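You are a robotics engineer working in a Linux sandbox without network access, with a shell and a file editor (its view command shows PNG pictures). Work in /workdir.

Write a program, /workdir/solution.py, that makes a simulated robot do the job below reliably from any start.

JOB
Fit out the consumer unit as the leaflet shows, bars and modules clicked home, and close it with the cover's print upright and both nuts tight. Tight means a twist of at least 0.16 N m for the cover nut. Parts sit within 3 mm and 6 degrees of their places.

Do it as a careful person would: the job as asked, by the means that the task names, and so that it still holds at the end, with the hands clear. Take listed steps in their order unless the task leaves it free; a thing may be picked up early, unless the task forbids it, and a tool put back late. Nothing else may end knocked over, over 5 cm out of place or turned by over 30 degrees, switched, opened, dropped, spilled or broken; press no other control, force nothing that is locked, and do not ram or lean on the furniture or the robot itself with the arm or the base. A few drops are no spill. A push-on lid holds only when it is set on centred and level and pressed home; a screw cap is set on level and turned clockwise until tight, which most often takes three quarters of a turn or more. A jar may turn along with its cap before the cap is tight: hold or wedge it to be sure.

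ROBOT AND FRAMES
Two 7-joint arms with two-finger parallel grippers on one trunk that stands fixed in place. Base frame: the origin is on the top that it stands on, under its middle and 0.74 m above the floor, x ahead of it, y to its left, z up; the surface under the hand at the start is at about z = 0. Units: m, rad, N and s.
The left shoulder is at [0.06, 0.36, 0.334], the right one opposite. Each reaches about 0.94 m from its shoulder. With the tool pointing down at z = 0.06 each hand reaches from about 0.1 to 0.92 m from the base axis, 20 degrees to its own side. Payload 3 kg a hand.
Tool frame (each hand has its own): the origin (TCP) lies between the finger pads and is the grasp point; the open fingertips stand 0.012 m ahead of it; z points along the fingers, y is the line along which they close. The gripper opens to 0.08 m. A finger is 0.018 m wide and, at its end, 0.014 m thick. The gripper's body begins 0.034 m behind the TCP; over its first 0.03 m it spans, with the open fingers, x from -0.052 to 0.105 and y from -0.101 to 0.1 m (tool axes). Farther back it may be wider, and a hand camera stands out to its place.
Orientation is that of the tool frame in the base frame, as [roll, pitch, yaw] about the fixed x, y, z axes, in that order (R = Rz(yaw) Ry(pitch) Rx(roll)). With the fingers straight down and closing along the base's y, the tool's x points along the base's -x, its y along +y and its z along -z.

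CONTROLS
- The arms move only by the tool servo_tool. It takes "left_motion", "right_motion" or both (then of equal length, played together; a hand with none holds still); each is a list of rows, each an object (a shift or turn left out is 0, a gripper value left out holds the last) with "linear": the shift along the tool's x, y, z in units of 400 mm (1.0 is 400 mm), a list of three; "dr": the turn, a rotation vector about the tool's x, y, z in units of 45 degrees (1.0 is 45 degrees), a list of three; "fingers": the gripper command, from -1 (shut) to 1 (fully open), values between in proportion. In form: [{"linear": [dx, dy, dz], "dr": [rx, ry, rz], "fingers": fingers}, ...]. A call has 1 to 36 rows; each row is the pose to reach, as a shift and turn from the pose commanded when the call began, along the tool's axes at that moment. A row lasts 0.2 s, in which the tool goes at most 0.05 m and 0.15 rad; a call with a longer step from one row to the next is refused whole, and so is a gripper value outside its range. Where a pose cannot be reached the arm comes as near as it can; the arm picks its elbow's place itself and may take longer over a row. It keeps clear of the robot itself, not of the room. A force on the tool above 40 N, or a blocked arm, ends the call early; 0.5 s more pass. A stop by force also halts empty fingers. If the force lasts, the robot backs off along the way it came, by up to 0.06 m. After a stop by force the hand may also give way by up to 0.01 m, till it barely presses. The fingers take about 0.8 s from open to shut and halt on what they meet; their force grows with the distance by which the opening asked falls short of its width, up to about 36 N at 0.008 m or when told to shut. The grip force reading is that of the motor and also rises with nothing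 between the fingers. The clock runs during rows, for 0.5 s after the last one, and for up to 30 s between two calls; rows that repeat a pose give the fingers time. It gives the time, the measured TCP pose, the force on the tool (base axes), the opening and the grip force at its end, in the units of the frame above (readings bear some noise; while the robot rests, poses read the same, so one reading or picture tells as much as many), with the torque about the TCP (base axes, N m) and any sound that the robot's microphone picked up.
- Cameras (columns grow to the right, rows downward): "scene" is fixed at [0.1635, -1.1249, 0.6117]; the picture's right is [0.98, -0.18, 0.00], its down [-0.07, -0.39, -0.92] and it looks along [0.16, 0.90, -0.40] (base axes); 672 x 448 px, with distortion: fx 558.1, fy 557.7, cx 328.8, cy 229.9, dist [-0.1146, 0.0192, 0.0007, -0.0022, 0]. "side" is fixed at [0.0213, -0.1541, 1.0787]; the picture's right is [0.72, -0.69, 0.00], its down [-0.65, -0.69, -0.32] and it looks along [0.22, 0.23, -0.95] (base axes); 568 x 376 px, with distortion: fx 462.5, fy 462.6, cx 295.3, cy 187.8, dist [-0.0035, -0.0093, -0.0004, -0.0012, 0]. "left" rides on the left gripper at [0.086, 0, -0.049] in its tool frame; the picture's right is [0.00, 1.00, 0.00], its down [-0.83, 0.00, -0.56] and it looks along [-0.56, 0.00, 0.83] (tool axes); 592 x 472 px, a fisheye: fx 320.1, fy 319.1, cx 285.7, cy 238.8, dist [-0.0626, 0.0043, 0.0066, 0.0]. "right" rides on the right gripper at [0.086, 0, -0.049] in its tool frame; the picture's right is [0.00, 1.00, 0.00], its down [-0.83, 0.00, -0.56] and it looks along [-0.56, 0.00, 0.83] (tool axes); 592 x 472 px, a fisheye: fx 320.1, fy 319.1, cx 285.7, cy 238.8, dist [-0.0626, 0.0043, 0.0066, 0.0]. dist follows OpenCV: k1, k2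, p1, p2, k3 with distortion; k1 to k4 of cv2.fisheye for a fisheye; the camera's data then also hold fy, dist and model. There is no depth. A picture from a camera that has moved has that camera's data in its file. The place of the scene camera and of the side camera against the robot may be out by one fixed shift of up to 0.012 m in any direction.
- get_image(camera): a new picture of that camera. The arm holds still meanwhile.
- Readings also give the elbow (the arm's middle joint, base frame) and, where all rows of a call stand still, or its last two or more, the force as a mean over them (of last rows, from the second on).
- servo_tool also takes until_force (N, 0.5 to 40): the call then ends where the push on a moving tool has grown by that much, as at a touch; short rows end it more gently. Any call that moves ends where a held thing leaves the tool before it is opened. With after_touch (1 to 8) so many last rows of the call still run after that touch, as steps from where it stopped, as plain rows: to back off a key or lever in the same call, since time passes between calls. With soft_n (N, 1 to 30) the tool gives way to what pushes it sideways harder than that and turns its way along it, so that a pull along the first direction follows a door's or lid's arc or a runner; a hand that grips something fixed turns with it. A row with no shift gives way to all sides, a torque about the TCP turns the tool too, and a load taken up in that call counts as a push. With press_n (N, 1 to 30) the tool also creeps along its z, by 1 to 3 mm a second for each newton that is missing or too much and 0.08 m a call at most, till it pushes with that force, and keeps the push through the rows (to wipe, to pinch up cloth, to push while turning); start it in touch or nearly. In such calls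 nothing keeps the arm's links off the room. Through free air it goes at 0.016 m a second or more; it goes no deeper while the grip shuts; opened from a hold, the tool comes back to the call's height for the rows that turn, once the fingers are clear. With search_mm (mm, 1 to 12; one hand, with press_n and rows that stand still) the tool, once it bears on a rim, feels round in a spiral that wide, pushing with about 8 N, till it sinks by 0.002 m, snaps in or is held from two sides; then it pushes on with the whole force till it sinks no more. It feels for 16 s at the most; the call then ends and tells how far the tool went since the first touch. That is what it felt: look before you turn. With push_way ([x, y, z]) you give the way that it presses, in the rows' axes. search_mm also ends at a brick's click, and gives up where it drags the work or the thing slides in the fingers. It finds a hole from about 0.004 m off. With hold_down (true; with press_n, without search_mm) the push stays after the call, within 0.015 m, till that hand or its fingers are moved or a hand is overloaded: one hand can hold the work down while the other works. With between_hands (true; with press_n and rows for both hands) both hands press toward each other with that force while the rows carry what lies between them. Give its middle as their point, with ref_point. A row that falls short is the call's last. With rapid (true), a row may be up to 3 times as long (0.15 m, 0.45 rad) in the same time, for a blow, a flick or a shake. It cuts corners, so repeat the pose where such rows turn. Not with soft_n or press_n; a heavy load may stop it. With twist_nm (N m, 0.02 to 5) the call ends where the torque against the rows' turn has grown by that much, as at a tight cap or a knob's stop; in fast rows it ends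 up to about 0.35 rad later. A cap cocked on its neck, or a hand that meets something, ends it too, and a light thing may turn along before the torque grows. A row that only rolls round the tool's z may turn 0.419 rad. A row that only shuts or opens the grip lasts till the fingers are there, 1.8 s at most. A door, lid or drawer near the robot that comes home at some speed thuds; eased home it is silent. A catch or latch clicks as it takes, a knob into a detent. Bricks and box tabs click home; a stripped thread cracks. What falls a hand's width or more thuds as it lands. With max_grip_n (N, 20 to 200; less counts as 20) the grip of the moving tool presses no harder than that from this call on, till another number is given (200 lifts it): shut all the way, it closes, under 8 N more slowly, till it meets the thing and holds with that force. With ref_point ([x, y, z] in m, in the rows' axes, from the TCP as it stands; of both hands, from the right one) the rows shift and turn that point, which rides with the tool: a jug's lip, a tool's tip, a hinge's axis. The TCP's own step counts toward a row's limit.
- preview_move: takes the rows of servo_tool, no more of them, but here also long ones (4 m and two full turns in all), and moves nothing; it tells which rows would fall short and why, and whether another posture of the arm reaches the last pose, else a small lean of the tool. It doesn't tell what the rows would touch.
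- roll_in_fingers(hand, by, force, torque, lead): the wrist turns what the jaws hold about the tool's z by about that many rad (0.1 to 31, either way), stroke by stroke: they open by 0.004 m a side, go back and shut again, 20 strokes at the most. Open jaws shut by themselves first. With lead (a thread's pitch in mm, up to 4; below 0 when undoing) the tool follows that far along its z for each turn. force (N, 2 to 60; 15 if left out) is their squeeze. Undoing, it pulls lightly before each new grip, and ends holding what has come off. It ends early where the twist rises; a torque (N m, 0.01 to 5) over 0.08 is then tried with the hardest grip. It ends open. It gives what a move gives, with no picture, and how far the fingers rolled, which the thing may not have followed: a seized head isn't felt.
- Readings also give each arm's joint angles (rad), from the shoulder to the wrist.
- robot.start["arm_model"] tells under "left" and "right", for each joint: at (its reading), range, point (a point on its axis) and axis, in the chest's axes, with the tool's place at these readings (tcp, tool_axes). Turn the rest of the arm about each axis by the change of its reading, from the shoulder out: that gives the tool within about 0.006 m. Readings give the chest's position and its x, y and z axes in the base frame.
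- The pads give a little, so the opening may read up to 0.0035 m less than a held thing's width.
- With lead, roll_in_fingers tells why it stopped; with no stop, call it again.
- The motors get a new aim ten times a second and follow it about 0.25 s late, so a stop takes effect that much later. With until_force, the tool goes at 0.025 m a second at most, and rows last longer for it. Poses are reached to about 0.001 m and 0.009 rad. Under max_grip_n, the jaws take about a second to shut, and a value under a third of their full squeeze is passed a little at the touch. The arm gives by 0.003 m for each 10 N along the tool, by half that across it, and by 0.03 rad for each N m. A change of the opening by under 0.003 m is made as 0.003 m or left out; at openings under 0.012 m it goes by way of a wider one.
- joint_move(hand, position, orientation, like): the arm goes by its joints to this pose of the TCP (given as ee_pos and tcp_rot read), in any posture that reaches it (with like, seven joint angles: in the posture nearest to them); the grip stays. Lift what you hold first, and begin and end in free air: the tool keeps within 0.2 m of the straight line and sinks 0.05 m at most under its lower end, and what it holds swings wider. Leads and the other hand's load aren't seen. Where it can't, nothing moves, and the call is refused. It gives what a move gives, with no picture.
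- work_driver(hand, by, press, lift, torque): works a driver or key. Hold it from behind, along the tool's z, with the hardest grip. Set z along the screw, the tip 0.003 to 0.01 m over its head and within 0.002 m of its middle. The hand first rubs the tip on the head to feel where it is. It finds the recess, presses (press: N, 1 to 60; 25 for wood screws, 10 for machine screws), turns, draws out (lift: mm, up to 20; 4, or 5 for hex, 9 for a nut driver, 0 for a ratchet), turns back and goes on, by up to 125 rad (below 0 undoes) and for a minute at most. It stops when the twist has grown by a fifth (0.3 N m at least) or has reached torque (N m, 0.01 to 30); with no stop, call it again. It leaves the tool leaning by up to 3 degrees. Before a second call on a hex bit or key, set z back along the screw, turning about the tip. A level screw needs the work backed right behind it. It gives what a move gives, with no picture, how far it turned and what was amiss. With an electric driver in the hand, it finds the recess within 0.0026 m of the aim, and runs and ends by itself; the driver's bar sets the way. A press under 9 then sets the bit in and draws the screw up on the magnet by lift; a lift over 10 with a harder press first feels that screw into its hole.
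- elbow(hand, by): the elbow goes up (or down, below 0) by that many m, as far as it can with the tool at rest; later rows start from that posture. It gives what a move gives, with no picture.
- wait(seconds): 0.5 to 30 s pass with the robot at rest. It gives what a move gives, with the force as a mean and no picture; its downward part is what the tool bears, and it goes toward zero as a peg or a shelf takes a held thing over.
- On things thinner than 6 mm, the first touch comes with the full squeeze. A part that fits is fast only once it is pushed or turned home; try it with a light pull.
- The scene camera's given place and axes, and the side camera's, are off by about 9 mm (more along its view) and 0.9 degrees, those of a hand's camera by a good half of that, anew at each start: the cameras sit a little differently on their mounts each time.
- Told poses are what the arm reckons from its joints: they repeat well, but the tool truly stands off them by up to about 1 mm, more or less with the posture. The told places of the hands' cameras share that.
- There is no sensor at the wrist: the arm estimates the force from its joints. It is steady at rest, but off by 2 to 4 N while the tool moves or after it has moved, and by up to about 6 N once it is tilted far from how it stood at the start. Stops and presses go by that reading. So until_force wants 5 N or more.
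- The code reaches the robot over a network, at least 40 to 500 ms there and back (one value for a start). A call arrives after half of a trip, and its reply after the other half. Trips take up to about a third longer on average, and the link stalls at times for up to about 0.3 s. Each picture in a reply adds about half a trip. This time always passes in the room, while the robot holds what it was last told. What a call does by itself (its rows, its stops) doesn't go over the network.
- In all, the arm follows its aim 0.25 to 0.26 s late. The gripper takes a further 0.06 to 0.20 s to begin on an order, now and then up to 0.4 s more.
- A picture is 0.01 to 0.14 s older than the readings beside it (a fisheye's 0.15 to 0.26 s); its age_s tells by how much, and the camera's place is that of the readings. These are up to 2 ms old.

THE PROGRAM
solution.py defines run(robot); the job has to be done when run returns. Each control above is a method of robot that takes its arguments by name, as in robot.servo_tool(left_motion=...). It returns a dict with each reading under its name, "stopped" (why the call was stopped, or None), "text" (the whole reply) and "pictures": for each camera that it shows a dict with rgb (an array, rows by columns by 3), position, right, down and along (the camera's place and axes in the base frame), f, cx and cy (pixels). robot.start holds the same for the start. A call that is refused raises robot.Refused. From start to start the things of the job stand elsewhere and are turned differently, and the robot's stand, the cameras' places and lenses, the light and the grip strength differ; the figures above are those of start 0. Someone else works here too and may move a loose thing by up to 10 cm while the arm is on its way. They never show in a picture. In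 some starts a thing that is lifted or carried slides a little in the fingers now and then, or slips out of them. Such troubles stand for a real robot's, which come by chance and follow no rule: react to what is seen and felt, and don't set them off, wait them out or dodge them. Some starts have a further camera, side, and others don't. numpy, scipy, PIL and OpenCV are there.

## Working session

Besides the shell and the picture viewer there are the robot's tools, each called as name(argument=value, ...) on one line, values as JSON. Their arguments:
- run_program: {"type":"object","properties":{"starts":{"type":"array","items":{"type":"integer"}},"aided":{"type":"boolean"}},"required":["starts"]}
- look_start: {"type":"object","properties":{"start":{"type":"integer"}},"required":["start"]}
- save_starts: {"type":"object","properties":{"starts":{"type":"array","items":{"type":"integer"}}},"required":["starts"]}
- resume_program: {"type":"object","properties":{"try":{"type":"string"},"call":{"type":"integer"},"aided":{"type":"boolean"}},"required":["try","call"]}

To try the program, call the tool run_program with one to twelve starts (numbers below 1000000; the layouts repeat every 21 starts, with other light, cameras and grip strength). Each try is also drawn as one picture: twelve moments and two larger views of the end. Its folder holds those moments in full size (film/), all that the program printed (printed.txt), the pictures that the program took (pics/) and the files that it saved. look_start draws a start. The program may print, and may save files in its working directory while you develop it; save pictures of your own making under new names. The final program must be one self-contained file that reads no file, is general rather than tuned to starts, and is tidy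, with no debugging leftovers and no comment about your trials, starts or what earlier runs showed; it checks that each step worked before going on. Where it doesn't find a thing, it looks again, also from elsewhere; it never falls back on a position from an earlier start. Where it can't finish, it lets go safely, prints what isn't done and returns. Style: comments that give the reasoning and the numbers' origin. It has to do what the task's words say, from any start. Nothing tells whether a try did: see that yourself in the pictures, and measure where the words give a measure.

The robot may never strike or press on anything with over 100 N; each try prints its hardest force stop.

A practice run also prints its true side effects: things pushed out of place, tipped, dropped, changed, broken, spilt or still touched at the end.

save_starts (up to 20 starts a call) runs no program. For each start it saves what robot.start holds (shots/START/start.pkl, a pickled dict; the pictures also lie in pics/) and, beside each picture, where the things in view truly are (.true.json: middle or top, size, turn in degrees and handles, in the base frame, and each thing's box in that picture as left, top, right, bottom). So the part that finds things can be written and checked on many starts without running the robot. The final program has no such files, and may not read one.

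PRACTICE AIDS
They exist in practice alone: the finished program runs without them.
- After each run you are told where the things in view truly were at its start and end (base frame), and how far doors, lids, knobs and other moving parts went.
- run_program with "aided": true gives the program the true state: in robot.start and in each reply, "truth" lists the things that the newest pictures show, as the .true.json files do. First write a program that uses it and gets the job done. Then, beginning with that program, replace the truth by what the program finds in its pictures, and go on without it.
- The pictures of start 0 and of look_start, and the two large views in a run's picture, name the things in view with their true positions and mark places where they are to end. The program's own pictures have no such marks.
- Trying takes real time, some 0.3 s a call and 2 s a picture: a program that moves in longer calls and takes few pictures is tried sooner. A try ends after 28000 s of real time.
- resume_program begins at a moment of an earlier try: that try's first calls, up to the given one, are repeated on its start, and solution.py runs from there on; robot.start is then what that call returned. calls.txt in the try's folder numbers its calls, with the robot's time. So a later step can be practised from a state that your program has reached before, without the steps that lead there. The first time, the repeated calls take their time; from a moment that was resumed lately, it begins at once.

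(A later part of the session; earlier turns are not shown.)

```bash
cd /workdir; cat src/j_handle.py
```

```text
# ---------------------------------------------------------------- taking, carrying and putting down

TOUCH = 8  # N: twice the error of the force reading while the arm moves


def sight(arm, thing):
    """Measure a thing on the table afresh from where the arm stands, and see that its neighbours are still there."""
    cell, view = arm.cell, arm.look()
    for other in [t for t in cell.things if not t.seated and np.linalg.norm(t.T[:2, 3] - thing.T[:2, 3]) < 0.13]:
        scene = cell.scene(without=other)
        edges = Edges(view, other.shape, other.T, scene)
        if other is thing or (len(edges.points) > 40 and edges.support(other.T[None], 3)[0] < 0.3):
            # A long thing also fits fairly well when it has moved along its length, so the search is widened once.
            first = refine([view], other.shape, other.T, scene, span=6)
            T, support = max(first, refine([view], other.shape, first[0], scene, span=18), key=lambda found: found[1])
            debug(f'sight {other.kind} {support:.2f}', inv(other.T) @ T)
            if support > (0.5 if other is thing else 0.3):
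                other.T = T if other is thing else other.T
            else:
                cell.lose(other)
                raise Trouble(f'the {other.kind} is no longer in its place')


def check_load(arm):
    if arm.opening < arm.width - 4 * MM:
        raise Trouble(f'the {arm.load.kind} has slipped out of the fingers')


def pick(choice, thing):
    """False if it turns out that the hand cannot get there that way. A grasp that fails is not tried again."""
    arm, grasp, planned = choice.arm, choice.grasp, thing.T @ choice.grasp.G
    arm.take_over()
    try:
        arm.travel(choice.posture)
    except NoWay:
        arm.failures.append(planned)
        return False
    if arm.opening < 0.055:
        arm.grip(0.06)
    sight(arm, thing)
    T, way = thing.T @ grasp.G, (choice.above - planned)[:3, 3]
    above, near = moved(T, way), moved(T, way / way[2] * 0.04)
    arm.failures.append(T)
    if hand_gap([T, near], grasp.opening, arm.cell.solids(without=thing)).min() < 0.0005 or not arm.reaches([above, near, T]):
        return False
    arm.move(above, opening=grasp.opening)
    arm.move(near, step=0.015)
    touched = arm.go(T, step=0.005, until_force=TOUCH)
    blocked = touched and np.linalg.norm((arm.tool - T)[:3, 3]) > 2.5 * MM
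    if not blocked:
        if touched:
            arm.go(raised(arm.aim, 0.7 * MM))
        arm.grip(SHUT)
    if blocked or not -4 * MM < arm.opening - grasp.width < 2.5 * MM:
        arm.grip(grasp.opening)
        arm.go(above)
        arm.cell.lose(thing)
        raise Trouble(f'the fingers did not close on the {thing.kind} as they should')
    arm.failures.pop()
    # The jaws centre and align the thing; along the pads it stays where it was, however far off the hand has stopped.
    arm.load, arm.held, arm.width = thing, moved(grasp.held, (inv(arm.tool) @ T)[:3, 3] * [1, 0, 1]), arm.opening
    if thing.fallen:  # it may be caught on something
        arm.go(moved(arm.tool, way / way[2] * 0.012), step=0.002)
    arm.move(above, step=0.015)
    check_load(arm)
    return True


def locate_unit(cell, view):
    """The unit as this camera sees it now, so that the camera's and the arm's own errors cancel."""
    fixed = cell.clipped()
    shape = Shape(np.concatenate([SHAPES['unit'].rows] + [t.shape.shifted((inv(cell.unit) @ t.T)[:3, 3]) for t in fixed]))
    others = [(t.shape, t.T) for t in cell.things if t not in fixed]
    unit, support = fit([view], shape, cell.unit, others, [0.0015] * 3 + [0.004] * 3, (4, 3, 2, 1.5))
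    debug(f'unit {support:.2f}', inv(cell.unit) @ unit)
    return unit if support > 0.6 else cell.unit


def observe(arm):
    """From one picture: how the load sits in the fingers, and where the unit is."""
    cell, thing, view = arm.cell, arm.load, arm.look()
    check_load(arm)
    others, T = cell.scene(without=thing), arm.tool @ arm.held
    # Flat pads leave a thing free only to slide between them and to turn about their common axis.
    slid = scan([view], thing.shape, T, others, grid(x=np.arange(-9, 9.1, 1.5), z=np.arange(-6, 12.1, 1.5), pitch=range(-16, 17, 4)), 3, arm.tool)
    slid, slid_support = fit([view], thing.shape, T, others, (0.003, 0.0005, 0.003, 0.005, 0.04, 0.005), (4, 3, 2, 1.5), arm.tool, slid)
    T, support = fit([view], thing.shape, T, others, (0.0004, 0.0003, 0.0004, 0.003, 0.005, 0.003), (3, 2, 1.5), arm.tool)
    debug(f'held {thing.kind} {support:.2f}', inv(arm.tool) @ T @ inv(arm.held))
    debug(f'slid {thing.kind} {slid_support:.2f}', inv(arm.tool) @ slid @ inv(arm.held))
    if slid_support > support + 0.08:
        T, support = slid, slid_support
    if support < 0.45:
        raise Trouble(f'the {thing.kind} does not sit in the fingers as it should')
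    arm.held, thing.T = inv(arm.tool) @ T, T
    return locate_unit(cell, view)


def carry(arm, goals):
    """Bring the load above the one of some equal goals that suits the arm, and return that."""
    way = delivery(arm, arm.load, arm.held, arm.width, goals, margin=-0.002)
    if way is None:
        raise Trouble(f'the {arm.side} arm cannot bring the {arm.load.kind} there in this grasp')
    arm.travel(way[1])
    check_load(arm)
    return way[3]


def let_go(arm, opening):
    """Take the weight off, open, and rise till the hand is above everything."""
    arm.go(arm.tool)
    arm.load.T = arm.tool @ arm.held
    arm.grip(opening)
    arm.load = None
    withdraw(arm)


def withdraw(arm):
    """Straight up until the hand and its load are above everything."""
    T, q = arm.aim, arm.q
    for _ in range(12):
        if box_gap(arm.chain.body(q[None], arm.burden())[-1], arm.cell.heaps())[0] > TRAVEL_GAP + 0.003:
            break
        T = raised(T, 0.015)
        q = arm.chain.follow(q, T)
    if T is not arm.aim:
        arm.go(T, step=0.015)


def put_down(arm, spot):
    thing = arm.load
    carry(arm, [spot])
    T = spot @ inv(arm.held)
    arm.move(raised(T, 0.03), step=0.015)
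    arm.go(raised(T, -0.003), step=0.003, until_force=TOUCH - 2)
    check_load(arm)
    let_go(arm, arm.width + 12 * MM)
    thing.T, thing.tries = spot, 0


def free_spots(arm, thing, grasp, rest, away=None):
    """Yields clear places, best first, where an arm can set a thing down in a resting pose; not near `away`."""
    cell = arm.cell
    solids, plain, outline = cell.solids(without=thing), grasps(thing.kind)[0], thing.shape.wire(rest)[::3]
    spots = []
    for x, y in itertools.product(np.arange(0.15, 0.5, 0.025), np.arange(-0.5, 0.5, 0.025)):
        inside = cv2.pointPolygonTest(cell.table, (float(x), float(y)), True)
        near = [s for s in solids if np.linalg.norm(s[0][:2, 3] - (x, y)) < np.linalg.norm(s[1]) + 0.2]
        if inside < min(np.linalg.norm(outline[:, :2], axis=1).max(), 0.08) or box_gap(balls([(x / MM, y / MM, 10, 18)]), near[1:]) < 0:
            continue
        if away is not None and np.linalg.norm(away.T[:2, 3] - (x, y)) < 0.15:
            continue
        poses = np.array([flat(x, y, yaw_of(cell.unit) + yaw) for yaw in np.arange(-180, 180, 30) * DEG])
        room = box_gap(carry_balls(poses[:, :3, :3], poses[:, :3, 3], outline), near[1:])
        poses = poses @ rest
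        fits = (room > 0.014) & (hand_gap(poses @ inv(grasp.held), grasp.width + 12 * MM, near[1:]) > 0.003)
        if rest[2, 2] > 0.9:
            fits &= hand_gap(poses @ plain.G, plain.opening, near) > 0.002
        from_bases = min([np.hypot(x, y)] + [np.linalg.norm(arm.chain.shoulder[:2] - (x, y)) for arm in cell.arms])
        # Best are roomy places away from the mast and the arms' bases that need a short trip and little turning.
        spots += [(min(r, 0.05) + 0.3 * min(from_bases, 0.28) - 0.03 * np.linalg.norm(thing.T[:2, 3] - (x, y))
                   - 0.008 * np.linalg.norm(untwist(inv(thing.T) @ T)[3:]), T) for r, T in zip(room[fits], poses[fits])]
    for _, T in sorted(spots, key=lambda s: -s[0])[:400]:
        if delivery(arm, thing, grasp.held, grasp.width + 7 * MM, [T], margin=0.001):
            yield T


def onward(cell, thing, spots, goal, limit=np.inf):
    """Of some places for a thing, the one from which it best goes on to its goal, or at least can be taken at less cost than `limit`."""
    for target, most in ((goal, 22), (goal, 35), (goal, 65), (None, min(50, limit))):
        for T in spots:
            if choose(cell, thing, T, target, limit=most):
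                return T
    return None


def set_aside(arm, goal):
    """Put down whatever the hand holds, the right way up if it can."""
    cell, thing = arm.cell, arm.load
    grasp = Grasp(0, inv(arm.held), arm.width, arm.width)
    homes = [T for t in cell.things if t.kind == 'holder' and thing.kind == 'comb' for T in twins('comb', t.T)]
    home = delivery(arm, thing, arm.held, arm.width, homes)
    if home:
        return put_down(arm, home[3])
    for left, _, rest in resting_poses(thing.kind):
        spots = list(itertools.islice(free_spots(arm, thing, grasp, rest), 12))
        if spots:
            best = None if left else onward(cell, thing, spots, goal)
            return put_down(arm, spots[0] if best is None else best)
    raise Trouble(f'there is no room to put the {thing.kind} down')


def turning_plan(cell, thing, T, most=2, tries=10):
    """(choice, places) for turning a thing at T so that the turnings then left can be done too; None if there is no way."""
    for choice, left, rest in itertools.islice(turnings(cell, thing, T, most), tries):
        spots = free_spots(choice.arm, thing, choice.grasp, rest)
        spots = (S for S in itertools.islice(spots, 0, 60, 3) if not left or turning_plan(cell, thing, laid_flat(thing.shape, S), left - 1, 2))
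        spots = list(itertools.islice(spots, 1 if left else None))
        if spots:
            return choice, spots
    return None


def stand_up(cell, thing, goal):
    """Bring a fallen thing one turning nearer to standing, or one that stands to a roomier place. False if no hand can."""
    plan = turning_plan(cell, thing, thing.T)
    if plan:
        choice, spots = plan
        best = onward(cell, thing, spots, goal) if len(spots) > 1 else None
        debug(f'turn {thing.kind} {choice.arm.side} cost {choice.cost:.0f} w {choice.grasp.width:.3f} {_fmt(thing.T @ choice.grasp.G)} -> {_fmt(spots[0] @ choice.grasp.G)}')
        if pick(choice, thing):
            put_down(choice.arm, spots[0] if best is None else best)
            if thing.kind in MODULES or face_of(thing.shape, thing.T) is None:
                cell.lose(thing)  # only a new look tells which module it is, or how a slanted thing has settled
    return bool(plan)


def tow(cell, bar, goal):
    """Draw a bar out of a corner with the fingertips. False if no hand can."""
    for arm, G, (_, posture, above), path in itertools.islice(glide_plans(cell, bar, goal), 0, 60, 3):
        arm.take_over()
        arm.travel(posture)
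        sight(arm, bar)
        tools, above = bar.T @ inv(path[0]) @ path @ G, bar.T @ inv(path[0]) @ above
        debug(f'tow {arm.side} {_fmt(tools[0])} -> {_fmt(tools[-1])}')
        if not arm.reaches([above, *tools]):
            continue
        way = (above - tools[0])[:3, 3] / (above - tools[0])[2, 3]
        arm.move(above, opening=SHUT)
        arm.move(moved(tools[0], 0.012 * way), step=0.015)
        arm.move(raised(tools[0], 0.004), step=0.004)
        arm.go(raised(tools[0], -0.004), step=0.001, until_force=TOUCH - 2)
        # One more millimetre adds about 4 N, so that the fingertips stay on through the arm's small errors.
        sink = arm.tool[2, 3] - tools[0][2, 3] - MM
        arm.play([raised(T, sink) for T in tools], until_force=25)
        bar.T = flat(*(arm.tool @ inv(G))[:2, 3], yaw_of(arm.tool @ inv(G)))
        withdraw(arm)
        return True
    return False


def shift(cell, thing, goal):
    """Stand a thing in a better place; if no hand can get at it, a neighbour that is in the way. False if neither works."""
    def in_the_way(other):
        cell.things.remove(other)
        way = next(turnings(cell, thing, thing.T), None) if thing.fallen else choose(cell, thing, thing.T)
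        cell.things.append(other)
        return way

    near = [t for t in cell.loose() if t is not thing and not t.fallen and t.kind != 'comb'
            and np.linalg.norm(t.T[:2, 3] - thing.T[:2, 3]) < 0.13 + t.shape.radius / 2]
    for mover in itertools.chain([] if thing.fallen else [thing], filter(in_the_way, near)):
        choice = choose(cell, mover, mover.T)
        if not choice:
            continue
        spots = free_spots(choice.arm, mover, choice.grasp, resting_poses(mover.kind)[0][2], None if mover is thing else thing)
        spot = onward(cell, thing, list(itertools.islice(spots, 12)), goal, choice.cost - 10) if mover is thing else next(spots, None)
        if spot is not None:
            debug(f'shift {mover.kind} {choice.arm.side} cost {choice.cost:.0f} {_fmt(mover.T @ choice.grasp.G)} {_fmt(spot)}')
            if pick(choice, mover):
                put_down(choice.arm, spot)
            return True
    return False


def fetch(cell, kind, goals):
    """Take a thing of this kind so that it can go to its goal. First all that has fallen is stood up, from the top
    down; and if no thing can be taken so, one is moved to a better place."""
    goal = goals[kind]
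    for _ in range(14):
        if cell.last_seen or not cell.loose(kind):
            find_again(cell)
        fallen = sorted((t for t in cell.things if t.fallen), key=lambda t: -apply(t.T, t.shape.centre)[2])
        if any(stand_up(cell, t, goals[t.kind]) for t in fallen):
            continue
        things = cell.loose(kind)
        if not things:
            raise Trouble(f'no loose {kind} is to be seen')
        choices = [(None if t.fallen else choose(cell, t, t.T, goal, 65), t) for t in things]
        choice, thing = min(choices, key=lambda c: c[0].cost if c[0] else np.inf)
        if choice:
            debug(f'choice {choice.arm.side} cost {choice.cost:.0f} q {choice.posture.round(1)} {_fmt(thing.T @ choice.grasp.G)}')
            if pick(choice, thing):
                return choice.arm
        elif kind in BARS and not thing.fallen and tow(cell, thing, goal):
            continue
        elif not any(way(cell, t, goal) for way in (shift, stand_up) for t in things):
            break
    for arm in cell.arms:
        arm.failures.clear()  # with nothing else left, they get another chance
    raise Trouble(f'no hand can get at the {kind}')
```

```bash
cd /workdir; cat src/k_seat.py src/l_close.py src/y_run.py
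```

```text
# ---------------------------------------------------------------- setting parts in

def at(x, y, z):
    return pose(np.array([x, y, z]) * MM)


def press(arm, wanted):
    """Push down from a touch until one more catch holds, or `wanted` in all. False if 30 N are not enough.

    The arm gives 3 to 5 mm for each 10 N and stops by itself at 40 N.
    """
    arm.go(arm.tool)  # a neighbour that was pushed out of its catch snaps back now, and must not be counted
    idle, wanted = arm.force, min(wanted, arm.cell.clicks + 1)
    for _ in range(14):
        # A pressing arm also bends sideways; its aim follows, or friction would take up the push.
        push = arm.force - idle
        step = -2 * MM if push[2] < 20 else -1.2 * MM
        if arm.cell.clicks >= wanted or push[2] > 30 or arm.go(moved(arm.aim, np.r_[0.15 * MM * push[:2], step]), step=0.003):
            break
    return arm.cell.clicks >= wanted


def fingertips_on(arm, T):
    """Set the open fingertips down on something at the tool pose T in the unit. Returns that pose as it was seen."""
    cell, opening = arm.cell, 0.06
    ways = [(access(arm, cell.unit @ P, opening, cell.solids(), np.zeros((1, 4)), -0.002, True), P) for P in (T, T @ flat(0, 0, np.pi))]
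    if not any(way for way, _ in ways):
        raise NoWay(f'the {arm.side} hand cannot get there')
    way, T = min((w for w in ways if w[0]), key=lambda w: w[0][0])
    arm.take_over()
    arm.grip(opening)
    arm.travel(way[1])
    T = locate_unit(cell, arm.look()) @ T
    arm.move(raised(T, 0.025), step=0.015)
    arm.go(raised(T, -0.004), step=0.002, until_force=TOUCH - 2)
    return T


def press_again(cell):
    """While a catch is open, press one part after another, the newest first: modules on their shoulders, bars on top."""
    wanted = len(cell.clipped())
    for thing in sorted(cell.clipped(), key=lambda t: (t.kind in BARS, t.T[1, 3])):
        top, yaw = (22, 90 * DEG) if thing.kind in BARS else (SHOULDER, 0)
        for arm in cell.arms[::-1] if cell.clicks < wanted else ():
            with contextlib.suppress(NoWay):
                fingertips_on(arm, inv(cell.unit) @ thing.T @ pose((0, 0, (top + 12) * MM), downward(yaw)))
                press(arm, wanted)
                withdraw(arm)
                break
    if cell.clicks < wanted:
        print('All parts have been pressed again, but one click is still missing.')
    cell.clicks = wanted


def line_up(arm, place, entry, lead=np.eye(4)):
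    """Bring the load to 5 mm above its guides, which start `entry` above its place. Returns that place as seen from there."""
    cell = arm.cell
    place = inv(cell.unit) @ carry(arm, twins(arm.load.kind, cell.unit @ place))
    T = observe(arm) @ lead @ place @ inv(arm.held)
    if not arm.reaches([raised(T, entry + 0.02), raised(T, -0.008)]):
        raise Trouble(f'the {arm.side} arm cannot get down to the place of the {arm.load.kind}')
    arm.move(pose((*T[:2, 3], arm.aim[2, 3]), T[:3, :3]))
    arm.move(raised(T, entry + 0.025), step=0.015)
    arm.move(raised(T, entry + 0.005), step=0.005, until_force=TOUCH + 4)
    return observe(arm) @ place


def home_in(arm, goal, height, points):
    """Bring some points of the load `height` above where they are at its goal, to within 0.3 mm sideways.

    The joints stick, so the tool stops up to 1 mm beside its aim, but much alike each time it comes down from above.
    Returns the goal to aim at.
    """
    aim = goal
    for _ in range(6):
        arm.move(raised(aim, height + 0.006) @ inv(arm.held), step=0.005)
        arm.move(raised(aim, height) @ inv(arm.held), step=0.002)
        reached = raised(arm.tool @ arm.held, -height)
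        debug('home', inv(goal) @ reached)
        if np.abs(apply(reached, points) - apply(goal, points))[:, :2].max() < 0.3 * MM:
            break
        aim = aim @ twist(0.7 * untwist(inv(reached) @ goal))
    return aim


def feel_down(arm, goal, entry, sunk, tries):
    """Lower the load to within `sunk` of its goal. If it lands on a rim, try again beside that, by `tries` in mm."""
    for dx, dy in tries:
        T = moved(goal, arm.cell.unit[:3, :3] @ (dx * MM, dy * MM, 0)) @ inv(arm.held)
        arm.move(raised(T, entry + 0.002), step=0.004)
        arm.go(raised(T, -0.001), step=0.002, until_force=TOUCH - 2)
        check_load(arm)
        debug(f'touch {dx} {dy}', inv(goal) @ arm.tool @ arm.held)
        if arm.tool[2, 3] - T[2, 3] < sunk:
            return
        arm.move(pose((*arm.aim[:2, 3], T[2, 3] + entry + 0.002), T[:3, :3]), step=0.004)
    raise Trouble(f'the {arm.load.kind} does not go in')


ROUND = [(0, 0), (0, 0.8), (0, -0.8), (1.2, 0), (-1.2, 0), (1.2, 1.2), (-1.2, -1.2), (1.2, -1.2), (-1.2, 1.2)]


def click_home(arm, goal, place):
    thing = arm.load
    clicked = press(arm, len(arm.cell.clipped()) + 1)
    debug(f'pressed {clicked}', inv(goal) @ arm.tool @ arm.held)
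    if not clicked:
        raise Trouble(f'the {thing.kind} does not click')
    let_go(arm, arm.width + RELEASE + MM)
    thing.T, thing.seated = arm.cell.unit @ place, True


def fit_bar(arm, place):
    """The pocket's rim is 3 mm high and leaves 1 mm all round. The camera tells a bar's place least well along its length."""
    goal = home_in(arm, line_up(arm, place, 0.003), 0.005, [(-0.04, 0, 0), (0.04, 0, 0)])
    feel_down(arm, goal, 0.003, 0.002, [(x, 0) for x in (0, 1.2, -1.2, 2.5, -2.5)] + ROUND)
    click_home(arm, goal, place)


def fit_module(arm, place):
    """Down beside the row, then along the rail to its place; the catch takes within about 1.5 mm of that.

    If it has not clicked before, the module goes on till the tool lags behind its aim, at its neighbour.
    """
    goal, left = line_up(arm, place, 0.0055, at(4, 0, 0)), -arm.cell.unit[:3, 0]
    feel_down(arm, goal, 0.0055, 0.004, [(2.5, dy) for dy in (0, 0.8, -0.8, 1.6, -1.6)])
    arm.go(raised(arm.tool, 0.7 * MM))
    for _ in range(10):
        gap, lag = np.array([goal - arm.tool @ arm.held, arm.aim - arm.tool])[:, :3, 3] @ left / MM
        if gap < (-2 if arm.load.tries else 0.2) or lag > 1.5:
            break
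        arm.go(moved(arm.aim, max(gap - lag - 0.8, 0.5) * MM * left), step=0.0007)
    debug(f'beside lag {lag:.1f}', inv(goal) @ arm.tool @ arm.held)
    click_home(arm, goal, place)


def placed(arm, thing, place):
    """Whether a picture shows a thing in its place, to within 2 mm."""
    cell, view = arm.cell, arm.look()
    thing.T = cell.unit @ place
    goal = locate_unit(cell, view) @ place
    T, support = fit([view], thing.shape, goal, cell.scene(without=thing), [0.002] * 3 + [0.02] * 3, (4, 3, 2, 1.5))
    debug(f'placed {support:.2f}', inv(goal) @ T)
    return support > 0.7 and np.linalg.norm((T - goal)[:3, 3]) < 2 * MM


def confirm(arm, thing, place):
    thing.seated = placed(arm, thing, place)
    if not thing.seated:
        arm.cell.lose(thing)
        raise Trouble(f'the {thing.kind} is not down in its place')


def fit_inlet(arm, place):
    """An inlet slides down over the wall by its own weight; nothing clicks."""
    thing, goal = arm.load, line_up(arm, place, 0.024)
    feel_down(arm, goal, 0.024, 0.012, ROUND)
    let_go(arm, arm.width + 8 * MM)
    confirm(arm, thing, place)


# ---------------------------------------------------------------- comb, cover and nuts

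COMB_SEAT = at(0, SLOT_Y, RAIL_SEAT + SHOULDER - TOOTH)
TIGHT = 0.16  # N m, from the job


def dip_comb(arm, hover):
    """A finger does not fit between the comb and the modules' noses, so the comb cannot be held till it is in.
    Held aslant, its far tooth reaches 6 mm into its slot. That guides the other teeth as the comb drops."""
    cell = arm.cell
    hover = inv(cell.unit) @ carry(arm, twins('comb', cell.unit @ hover))
    above = arm.aim
    arm.move(moved(above, -0.095 * cell.unit[:3, 1]))  # grey on grey does not show, so it is measured over the wood
    observe(arm)
    arm.move(above)
    arm.move(raised(cell.unit @ hover @ inv(arm.held), 0.012), step=0.015)
    unit = locate_unit(cell, arm.look())
    end = np.sign(inv(arm.held)[0, 3])
    far = at(-54 * end, 0, 0)
    # Swinging down about the slot's rim draws the tooth's tip 0.5 mm outward.
    goal = unit @ hover @ at(0.5 * end + (0, 1.3, -1.3)[arm.load.tries % 3], 0, 0) @ far @ pose(R=turn(1, -end * DIP * DEG)) @ inv(far)
    tips = apply(inv(unit) @ goal @ inv(arm.held), [(-0.009, 0, 0.012), (0.009, 0, 0.012)])[:, 2].min()
    T = home_in(arm, raised(goal, (RAIL_SEAT + NOSE + 1) * MM - tips), 0.009, far[None, :3, 3]) @ inv(arm.held)
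    lever = np.cross((T @ arm.held @ far - T)[:3, 3], UP)

    def borne():
        """The upward push on the far tooth, from the force and, less exactly, from the torque."""
        return 0.7 * arm.force[2] + 0.3 * arm.torque @ lever / (lever @ lever)

    def beside(*offset):
        return moved(T, unit[:3, :3] @ offset * MM)

    # The tooth has 0.85 mm of play. Weaving from side to side, it also finds its slot from twice as far.
    weave = [(0, 7), (0, 5.5), (0, 4.5), (1, 4.2), (1.8, 4), (0.6, 3.7), (-0.6, 3.4), (-1.8, 3), (-0.6, 2.6), (0, 2), (0, 1), (0, 0)]
    idle = borne()
    blocked = arm.play([beside(0, y, z) for y, z in weave], until_force=TOUCH + 4)
    # On top of a module the tooth bears about 3.5 N, at which the comb turns in the fingers. Then it is slid about.
    for x, y in () if blocked else ((1.8, 0), (-1.8, 0), (0, 1.5), (0, -1.5), (3.3, 0), (-3.3, 0), (0, 0)):
        check_load(arm)
        debug(f'comb borne {borne() - idle:.1f} {arm.force} {arm.torque}', inv(T) @ arm.tool)
        if borne() - idle < 1.7:
            return
        arm.go(beside(x, y, 0), step=0.001)
    raise Trouble('the comb does not find its slots')


def fit_comb(arm, hover):
    cell, comb = arm.cell, arm.load
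    dip_comb(arm, hover)
    let_go(arm, 0.013)
    comb.T = cell.unit @ COMB_SEAT
    T = fingertips_on(arm, COMB_SEAT @ pose((0, 0.003, 0.033), downward(90 * DEG)))
    debug('touch', inv(T) @ arm.tool)
    if arm.tool[2, 3] > T[2, 3] + 2 * MM:
        arm.go(arm.aim, press_n=12, search_mm=3)
        debug('searched', inv(T) @ arm.tool)
    comb.seated = abs(arm.tool[2, 3] - T[2, 3]) < 2 * MM
    arm.go(arm.tool)
    withdraw(arm)
    if not comb.seated:
        cell.lose(comb)
        raise Trouble('the comb is not down in its slots')


def fit_cover(arm, place):
    """The window leaves 0.7 mm round the modules' noses, the holes 1 mm round the studs."""
    cover, goal = arm.load, line_up(arm, place, 0.016)
    goal = home_in(arm, goal, 0.015, [(side * STUD_X * MM, 0, COVER_TOP * MM) for side in (-1, 1)])
    feel_down(arm, goal, 0.013, 0.003, ROUND[:1])
    let_go(arm, 0.024)
    confirm(arm, cover, place)


def roll(arm, T, **options):
    """From the tool pose T, roll the nut in the fingers. True if its twist has risen to the torque asked for."""
    arm.move(pose(arm.aim[:3, 3], T[:3, :3]))
    arm.move(T, step=0.004)
    arm.cell.call('roll_in_fingers', hand=arm.side, **options)
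    arm.aim = arm.tool
    debug(f'rolled {options} {_fmt(arm.tool)} {arm.opening}')
    if arm.opening < 0.015:
        arm.grip(0.03)
        raise Trouble('the nut is no longer between the fingers')
    return 'twist' in (arm.cell.stopped or '')


def tighten(arm, hub):
    """Short strokes with the hardest grip, each over one of the knurl's twelve corners, to half as much again as is asked.
    If the jaws ride over the corners before that, they take hold deeper, for which there is room across the row."""
    across = yaw_of(arm.tool) + wrap(yaw_of(arm.cell.unit) - yaw_of(arm.tool), np.pi)
    for deeper, share in ((0, 1.5), (7, 1.5), (7, 1.3), (7, 1.1)):
        if roll(arm, pose(hub - deeper * MM * UP, downward(across + 0.3)), by=0.6, lead=0.1, force=60, torque=share * TIGHT):
            return True
    return False


def fit_nut(arm, place):
    """The stud's top 3.5 mm lead the nut in; its thread then takes about six turns of 1 mm."""
    cell, nut = arm.cell, arm.load
    goal = line_up(arm, place, 0.014)
    feel_down(arm, home_in(arm, raised(goal, 0.006), 0.006, np.zeros((1, 3))), 0.004, 0.0018, ROUND)
    # The fingers sweep all round the stud, so their tips stay 2.5 mm above the modules' levers.
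    hub = moved(goal, (RAIL_SEAT + LEVER + 2.5 + 12) * MM * UP - place[2, 3] * UP)[:3, 3]
    arm.load, nut.T = None, cell.unit @ place
    try:
        for turns in range(12):
            if (roll(arm, pose(hub, downward(yaw_of(arm.tool))), by=6.3, lead=1, torque=0.08) or turns > 6) and tighten(arm, hub):
                break
        else:
            raise Trouble('the nut does not get tight')
    except Trouble:
        cell.lose(nut)
        raise
    withdraw(arm)
    confirm(arm, nut, place)


# ---------------------------------------------------------------- the job

STEPS = ([('neutral', fit_bar, at(-POCKET_X, POCKET_Y, POCKET_SEAT)), ('earth', fit_bar, at(POCKET_X, POCKET_Y, POCKET_SEAT))]
         + [('inlet', fit_inlet, at(side * NOTCH_X, WALL_Y, NOTCH_SEAT)) for side in (-1, 1)]
         + [(colour, fit_module, at(x, 0, RAIL_SEAT)) for colour, x in ROW]
         + [('comb', fit_comb, raised(COMB_SEAT, 0.021)), ('cover', fit_cover, at(0, 0, WALL_TOP))]
         + [('nut', fit_nut, at(side * STUD_X, 0, WALL_TOP + COVER_TOP)) for side in (1, -1)])


def recover(cell):
    """After a trouble: note what has slipped away, and get the hands up."""
    for arm in cell.arms:
        cell.call('wait', seconds=0.5)
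        arm.aim = arm.tool
        if arm.load is not None and arm.opening < arm.width - 4 * MM:
            arm.load.T = arm.tool
            cell.lose(arm.load)
            arm.load = None
        withdraw(arm)


def do_step(cell, index):
    """One step, with new attempts as long as there is hope. What has twice failed to go in is put down and taken afresh."""
    kind, method, place = STEPS[index]
    goals = {kind: cell.unit @ place for kind, _, place in STEPS + STEPS[:index:-1] + [STEPS[index]]}
    for _ in range(20):
        try:
            arm = next((arm for arm in cell.arms if arm.load is not None), None)
            if arm and (arm.load.kind != kind or arm.load.tries % (3 if kind == 'comb' else 2) == 0):
                set_aside(arm, goals[arm.load.kind])
                arm = None
            if not arm:
                press_again(cell)
            arm = arm or fetch(cell, kind, goals)
            try:
                return method(arm, place)
            finally:
                if arm.load is not None:
                    arm.load.tries += 1
        except Trouble as trouble:
            print(f'{kind}: {trouble}')
            recover(cell)
    raise Trouble(f'the {kind} could not be fitted')


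def clear_hands(cell):
    """Put down what a hand still holds, on the table if there is room or else gently where it is, and park both."""
    for arm in cell.arms:
        with contextlib.suppress(Trouble):
            recover(cell)
            if arm.load is not None:
                with contextlib.suppress(Trouble):
                    set_aside(arm, None)
            if arm.load is not None:
                arm.go(raised(arm.aim, -arm.aim[2, 3]), step=0.005, until_force=TOUCH)
                let_go(arm, arm.width + 12 * MM)
    for arm in cell.arms:
        with contextlib.suppress(Trouble):
            arm.park()


def run(robot):
    cell, done = Cell(robot), 0
    try:
        survey(cell)
        while done < len(STEPS):
            do_step(cell, done)
            done += 1
        print('The consumer unit is fitted out and closed, and both nuts are tight.')
    except Trouble as trouble:
        print(f'Stopped: {trouble}. Not fitted:', ', '.join(kind for kind, *_ in STEPS[done:]))
    finally:
        clear_hands(cell)
```

```bash
cd /workdir; python3 dev/final.py; cat dev/hook.py; cat dev/sum.sh dev/lg.sh dev/dr.sh; cat dev/rv.py dev/vis.py
```

```text
2338 lines; longest 146


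# ================================================================ development aids
import pickle, time, base64, zlib
np.set_printoptions(precision=4, suppress=True, linewidth=200)
_LOG = open('log.txt', 'w'); _print = print
def print(*a, **k): _print(*a, **k, file=_LOG, flush=True)
_N = {'call': 0, 'view': 0, 'clock': 0}
_look, _call = Arm.look, Cell.call
def _fmt(T): return f'{(T[:3,3]*1000).round(1)} yaw {yaw_of(T)/DEG:.1f} tilt {np.arccos(min(1,abs(T[2,2])))/DEG:.1f}'
def debug(text, T=None): print('   '+text, '' if T is None else ' '.join(f'{v:.1f}' if i<3 else f'{v:.0f}' for i,v in enumerate(untwist(T)*1000)))
def call(self, control, **a):
    try: r = _call(self, control, **a)
    except Trouble as t: print('   !!', str(t)[:260]); raise
    _N['call'] += 1; _N['clock'] = r['clock']
    side = a.get('hand') or ('left' if 'left_motion' in a else 'right' if 'right_motion' in a else None)
    if side and ((VERBOSE and (control != 'joint_move' or VERBOSE > 1) and (VERBOSE > 1 or abs(getattr(self, side).force).max() > 5)) or r['stopped'] or r.get('heard')):
        arm = getattr(self, side)
        st = r['stopped'] or ''; st = 'touch' if 'changed by as much' in st else st.split('): ')[-1][:70]
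        print(f"   [{r['clock']:.0f}] {control[:5]} {side[0]}", *(arm.tool[:3,3]*1000).round(1), 'F', *arm.force.round().astype(int), f'w{arm.opening*1000:.1f}', r.get('heard') or '', st)
    return r
def look(self):
    self.cell.call('wait', seconds=0.5)
    r = self.cell.listen(self.cell.robot.get_image(camera=self.side)); p = r['pictures'][self.side]
    v = View(p, self.tool, self.opening, self.mount, self.white); v.n = _N['view']; _N['view'] += 1
    q = {k: x for k, x in p.items() if k != 'rgb'}
    cv2.imwrite(f'v{v.n:03d}.png', p['rgb'][..., ::-1])
    c = self.cell
    pickle.dump(dict(pic=q, tool=self.tool, opening=self.opening, mount=self.mount, white=self.white, side=self.side, unit=c.unit, leaflet=c.leaflet, q=self.q, truth=r.get('truth'),
                     things=[(t.kind, t.T, t.seated) for t in c.things], load=self.load and (self.load.kind, self.held)), open(f'v{v.n:03d}.pkl', 'wb'))
    if VERBOSE: print(f'   v{v.n}', end='')
    return v
Arm.look, Cell.call = look, call
VERBOSE = False
class Counted:
    def __init__(self, robot): self._r = robot; self.start = robot.start; self.Refused = robot.Refused; self.n = 0
    def __getattr__(self, k):
        f = getattr(self._r, k)
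        def g(**a):
            r = f(**a); self.n += 1
            return r
        return g
def checkpoint(cell, name):
    st = dict(n=cell.robot.n, clicks=cell.clicks, unit=cell.unit, table=cell.table, leaflet=cell.leaflet, things=[{k: v for k, v in vars(t).items() if k != 'shape'} for t in cell.things], view=_N['view'],
              start={k: v for k, v in cell.robot.start.items() if k not in ('pictures', 'truth', 'text')},
              arms={a.side: dict({k: v for k, v in vars(a).items() if k not in ('cell', 'chain', 'load')}, load=None if a.load is None else cell.things.index(a.load)) for a in cell.arms})
    pickle.dump(st, open(f'ck_{name}.pkl', 'wb')); print(f'== checkpoint {name} after call {cell.robot.n} clock {_N["clock"]:.0f} cpu {time.process_time():.0f}')
def begin(robot):
    robot = Counted(robot)
    if not STATE: return Cell(robot)
    st = pickle.loads(zlib.decompress(base64.b64decode(STATE))); robot.start = st['start']; robot.n = st['n']; _N['view'] = st['view']
    cell = Cell(robot); cell.unit, cell.table, cell.leaflet = st['unit'], st['table'], st.get('leaflet')
    for d in st['things']:
        t = Thing(d['kind'], d['T']); vars(t).update(d); cell.things.append(t)
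    cell.clicks = st.get('clicks', len(cell.clipped()))
    for a in cell.arms:
        vars(a).update(st['arms'][a.side]); a.load = None if a.load is None else cell.things[a.load]
    return cell
STATE = ''
#!/bin/bash
for d in /workdir/runs/$1_*; do echo "== $(basename $d) snaps $(grep -o snap $d/log.txt | wc -l) pops $(grep -o pop $d/log.txt | wc -l)"
grep -n -e '^[a-zA-Z]' -e 'force.: 60' -e leaflet -e 'passed its' -e searched -e 'comb borne' -e '  turn ' -e 'blocked' $d/log.txt | grep -v -e STEP | sed 's/; the commanded pose.*//; s/stopped in row . //; s/the force on the tool passed its//; s/(the readings.*//' | cut -c1-${2:-150}; done
#!/bin/bash
# lg.sh run_dir from_pattern : compact log
awk "/$2/,/${3:-NEVER}/" /workdir/runs/$1/log.txt | grep -v -e '   unit' -e 'slid ' -e '   home ' -e ' F .* w[0-9.]*  $' -e 'found no way there' | sed 's/; the commanded pose.*//; s/  */ /g; s/v[0-9]* \(v[0-9]* \)*\(v[0-9]*\)/\2/' | cut -c1-${4:-170}
#!/bin/bash
# dr.sh run_dir [from [to]]: only the recovery story
dev/lg.sh $1 "${2:-STEP 0}" "$3" 140 | grep -e '^[a-zA-Z]' -e DRILL -e suspects -e examine -e ' turn ' -e ' shift ' -e thud -e passed -e '!!' -e 'check ' -e 'rolled' | sed 's/^ v[0-9]* / /' | awk '/^STEP/{s=$0;next} {if(s){print s; s=""} print}'
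exec(open("/workdir/dev/vis.py").read())
def RV(run,n,cal=None):
    d=load(f'{run}/v{n:03d}.pkl'); p=dict(d['pic'],rgb=cv2.imread(f'{run}/v{n:03d}.png')[...,::-1])
    m,w=cal[d['side']] if cal else (d['mount'],d['white'])
    v=View(p,d['tool'],d['opening'],m,w); v.d=d; return v
def R(k): return sorted(glob.glob(f'/workdir/runs/{k:03d}_*'))[0]
class FakeRobot:
    start=load('/workdir/shots/0/start.pkl')
def fake_cell(unit):
    c=Cell(FakeRobot()); c.unit=unit; return c
LAY=load('/workdir/dev/lay.pkl')
SURV={0:'runs/010_start0',**{s:f'runs/011_start{s}' for s in (1,3,4,5,6,7,8,9,10,12,17)}}
def survey_views(s):
    cal=load(SURV[s]+'/cal.pkl'); return cal['unit'],[RV(SURV[s],n,cal) for n in list(range(6,12))+list(range(17,23))]
def cell_at(run, n):
    d=load(f'{run}/v{n:03d}.pkl'); st=load(f'{run}/ck_survey.pkl')
    class Rb: start=st['start']
    c=Cell(Rb()); c.unit,c.leaflet,c.table=d['unit'],d['leaflet'],st['table']
    for k,T,s in d['things']:
        t=Thing(k,T); t.seated=s; c.things.append(t)
    for a in c.arms: a.q=PARKED.copy()
    return c
def _fmt(T): return f'{(T[:3,3]*1000).round(1)} yaw {yaw_of(T)/DEG:.1f} tilt {np.arccos(min(1,abs(T[2,2])))/DEG:.1f}'
import sys,pickle,glob,time; sys.path.insert(0,'/workdir/dev')
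import os
for f in sorted(glob.glob('/workdir/src/[a-y]_*.py')): exec(compile(open(f).read(),f,'exec'))
from sheet import sheet
def debug(*a): pass
def _fmt(T): return ''
np.set_printoptions(precision=4,suppress=True,linewidth=200)
def load(f): return pickle.load(open(f,'rb'))
def overlay(v,shape,T,others=[],S=3,crop=True,pad=25,px=None):
    e=Edges(v,shape,T,others); off,tr=e.offsets(T,2) if len(e.points) else ([],[])
    uv=v.project(apply(T,e.points)) if len(e.points) else v.project(T[None,:3,3])
    lo=np.maximum(uv.min(0)-pad,0).astype(int) if crop else np.zeros(2,int); hi=np.minimum(uv.max(0)+pad,[592,472]).astype(int) if crop else np.array([592,472])
    if px: S=px/max(hi-lo)
    im=cv2.resize(v.rgb[lo[1]:hi[1],lo[0]:hi[0],::-1].astype(np.uint8),None,fx=S,fy=S,interpolation=cv2.INTER_CUBIC)
    for p,o,t in zip(uv,off,tr):
        c=(0,255,0) if t>0.3 and abs(o)<0.6 else (0,200,255) if t>0.3 else (255,0,255)
        cv2.circle(im,tuple((((p-lo+0.5)*S-0.5)*16).astype(int)),20,c,-1,cv2.LINE_AA,4)
    return im
def render(v,scene,k=2):
    u,w=np.meshgrid(np.arange(0,592,k),np.arange(0,472,k)); px=np.c_[u.ravel(),w.ravel()].astype(float)
    d,p,c=trace(scene+[v.hand,(TABLE,np.eye(4))],v,v.rays(px))
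    return p.reshape(u.shape),c.reshape(u.shape+(3,)),v.image[::k,::k]
NAMES={'inlet':'inlet','comb':'comb','cover':'cover','neutral':'neutral','earth':'earth','stair':'orange'}
def kind_of(n):
    for k,v in NAMES.items():
        if k in n: return v
    return n.split()[0]
def truth_parts(L): return [(kind_of(t['name']),flat(*t['centre'][:2],t['yaw']*DEG,0.005 if 'comb' in t['name'] else 0)) for t in L]
```

run_program(starts=[14,18])

```text
start 14: the program ran to its end; ended at 2457 s after 1197 calls; force stops 1, the hardest at 40 N; side effects: none; picture: runs/046_start14/film.png
truly, at the start (base frame, m): cable inlet middle [0.217, -0.055, 0.012], turned -74.0 degrees; cable inlet middle [0.216, -0.118, 0.012], turned -111.0 degrees; comb busbar middle [0.485, -0.37, 0.015], turned -90.0 degrees; consumer unit cover middle [0.382, 0.215, 0.028], turned -92.0 degrees; neutral bar middle [0.128, 0.085, 0.011], turned -87.0 degrees; earth bar middle [0.145, 0.224, 0.011], turned -106.0 degrees; red main switch middle [0.378, -0.429, 0.037], turned -87.0 degrees; yellow trip switch middle [0.418, -0.287, 0.037], turned -82.0 degrees; purple marked breaker middle [0.267, -0.447, 0.037], turned -76.0 degrees; blue marked breaker middle [0.303, -0.294, 0.037], turned -74.0 degrees; blue marked breaker middle [0.271, -0.501, 0.037], turned -92.0 degrees; black marked breaker middle [0.277, -0.394, 0.037], turned -90.0 degrees; green marked breaker middle [0.204, -0.57, 0.037], turned -95.0 degrees; green marked breaker middle [0.187, -0.23, 0.037], turned -80.0 degrees; stair timer module middle [0.387, -0.354, 0.035], turned -86.0 degrees; blank module middle [0.396, -0.483, 0.033], turned -81.0 degrees
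truly, at the end (base frame, m): cable inlet middle [0.272, -0.04, 0.033], turned -89.0 degrees; cable inlet middle [0.272, -0.16, 0.033], turned -90.0 degrees; comb busbar middle [0.323, -0.101, 0.067], turned 90.0 degrees; consumer unit cover middle [0.36, -0.101, 0.073], turned -90.0 degrees; neutral bar middle [0.422, -0.04, 0.036], turned -90.0 degrees; earth bar middle [0.422, -0.16, 0.036], turned 90.0 degrees; red main switch middle [0.36, -0.001, 0.059], turned -90.0 degrees; yellow trip switch middle [0.36, -0.037, 0.059], turned -90.0 degrees; purple marked breaker middle [0.36, -0.064, 0.059], turned -90.0 degrees; blue marked breaker middle [0.36, -0.082, 0.059], turned -90.0 degrees; blue marked breaker middle [0.36, -0.1, 0.059], turned -90.0 degrees; black marked breaker middle [0.36, -0.118, 0.059], turned -90.0 degrees; green marked breaker middle [0.36, -0.154, 0.059], turned -90.0 degrees; green marked breaker middle [0.36, -0.136, 0.059], turned -90.0 degrees; stair timer module middle [0.36, -0.172, 0.057], turned -90.0 degrees; blank module middle [0.36, -0.19, 0.055], turned -90.0 degrees
yellow: stopped in row 5 (right hand): the held thing left the tool; the commanded pose is now the measured one
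blue: stopped in row 6 (right hand): the held thing left the tool; the commanded pose is now the measured one
nut: stopped in row 6 (right hand): the held thing left the tool; the commanded pose is now the measured one
The consumer unit is fitted out and closed, and both nuts are tight.

start 18: the program ran to its end; ended at 2283 s after 1190 calls; force stops 0; side effects: none; picture: runs/046_start18/film.png
truly, at the start (base frame, m): cable inlet middle [0.222, 0.048, 0.012], turned -60.0 degrees; cable inlet middle [0.197, -0.014, 0.012], turned -124.0 degrees; comb busbar middle [0.485, -0.27, 0.015], turned -90.0 degrees; consumer unit cover middle [0.432, 0.371, 0.028], turned -94.0 degrees; neutral bar middle [0.144, 0.148, 0.011], turned -118.0 degrees; earth bar middle [0.224, 0.333, 0.011], turned -75.0 degrees; red main switch middle [0.408, -0.339, 0.037], turned -69.0 degrees; yellow trip switch middle [0.397, -0.186, 0.037], turned -96.0 degrees; purple marked breaker middle [0.275, -0.339, 0.037], turned -90.0 degrees; blue marked breaker middle [0.215, -0.18, 0.037], turned -95.0 degrees; blue marked breaker middle [0.221, -0.377, 0.037], turned -89.0 degrees; black marked breaker middle [0.298, -0.294, 0.037], turned -88.0 degrees; green marked breaker middle [0.252, -0.452, 0.037], turned -126.0 degrees; green marked breaker middle [0.283, -0.251, 0.037], turned -87.0 degrees; stair timer module middle [0.404, -0.266, 0.035], turned -96.0 degrees; blank module middle [0.392, -0.4, 0.033], turned -96.0 degrees
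truly, at the end (base frame, m): cable inlet middle [0.272, 0.06, 0.033], turned -90.0 degrees; cable inlet middle [0.272, -0.06, 0.033], turned -90.0 degrees; comb busbar middle [0.323, -0.001, 0.067], turned 90.0 degrees; consumer unit cover middle [0.361, 0.001, 0.073], turned -90.0 degrees; neutral bar middle [0.422, 0.06, 0.036], turned -90.0 degrees; earth bar middle [0.422, -0.06, 0.036], turned -90.0 degrees; red main switch middle [0.36, 0.099, 0.059], turned -90.0 degrees; yellow trip switch middle [0.36, 0.063, 0.059], turned -90.0 degrees; purple marked breaker middle [0.36, 0.036, 0.059], turned -90.0 degrees; blue marked breaker middle [0.36, 0.018, 0.059], turned -90.0 degrees; blue marked breaker middle [0.36, 0.0, 0.059], turned -90.0 degrees; black marked breaker middle [0.36, -0.018, 0.059], turned -90.0 degrees; green marked breaker middle [0.36, -0.054, 0.059], turned -90.0 degrees; green marked breaker middle [0.36, -0.036, 0.059], turned -90.0 degrees; stair timer module middle [0.36, -0.072, 0.057], turned -90.0 degrees; blank module middle [0.36, -0.09, 0.055], turned -90.0 degrees
earth: the earth does not go in
red: stopped in row 4 (right hand): the force on the tool changed by as much as was asked; the commanded pose now lies on the row's line, as far along as the tool got
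black: stopped in row 6 (left hand): the held thing left the tool; the commanded pose is now the measured one
black: stopped in row 6 (right hand): the held thing left the tool; the commanded pose is now the measured one
black: stopped in row 3 (right hand): the held thing left the tool; the commanded pose is now the measured one
The consumer unit is fitted out and closed, and both nuts are tight.
```

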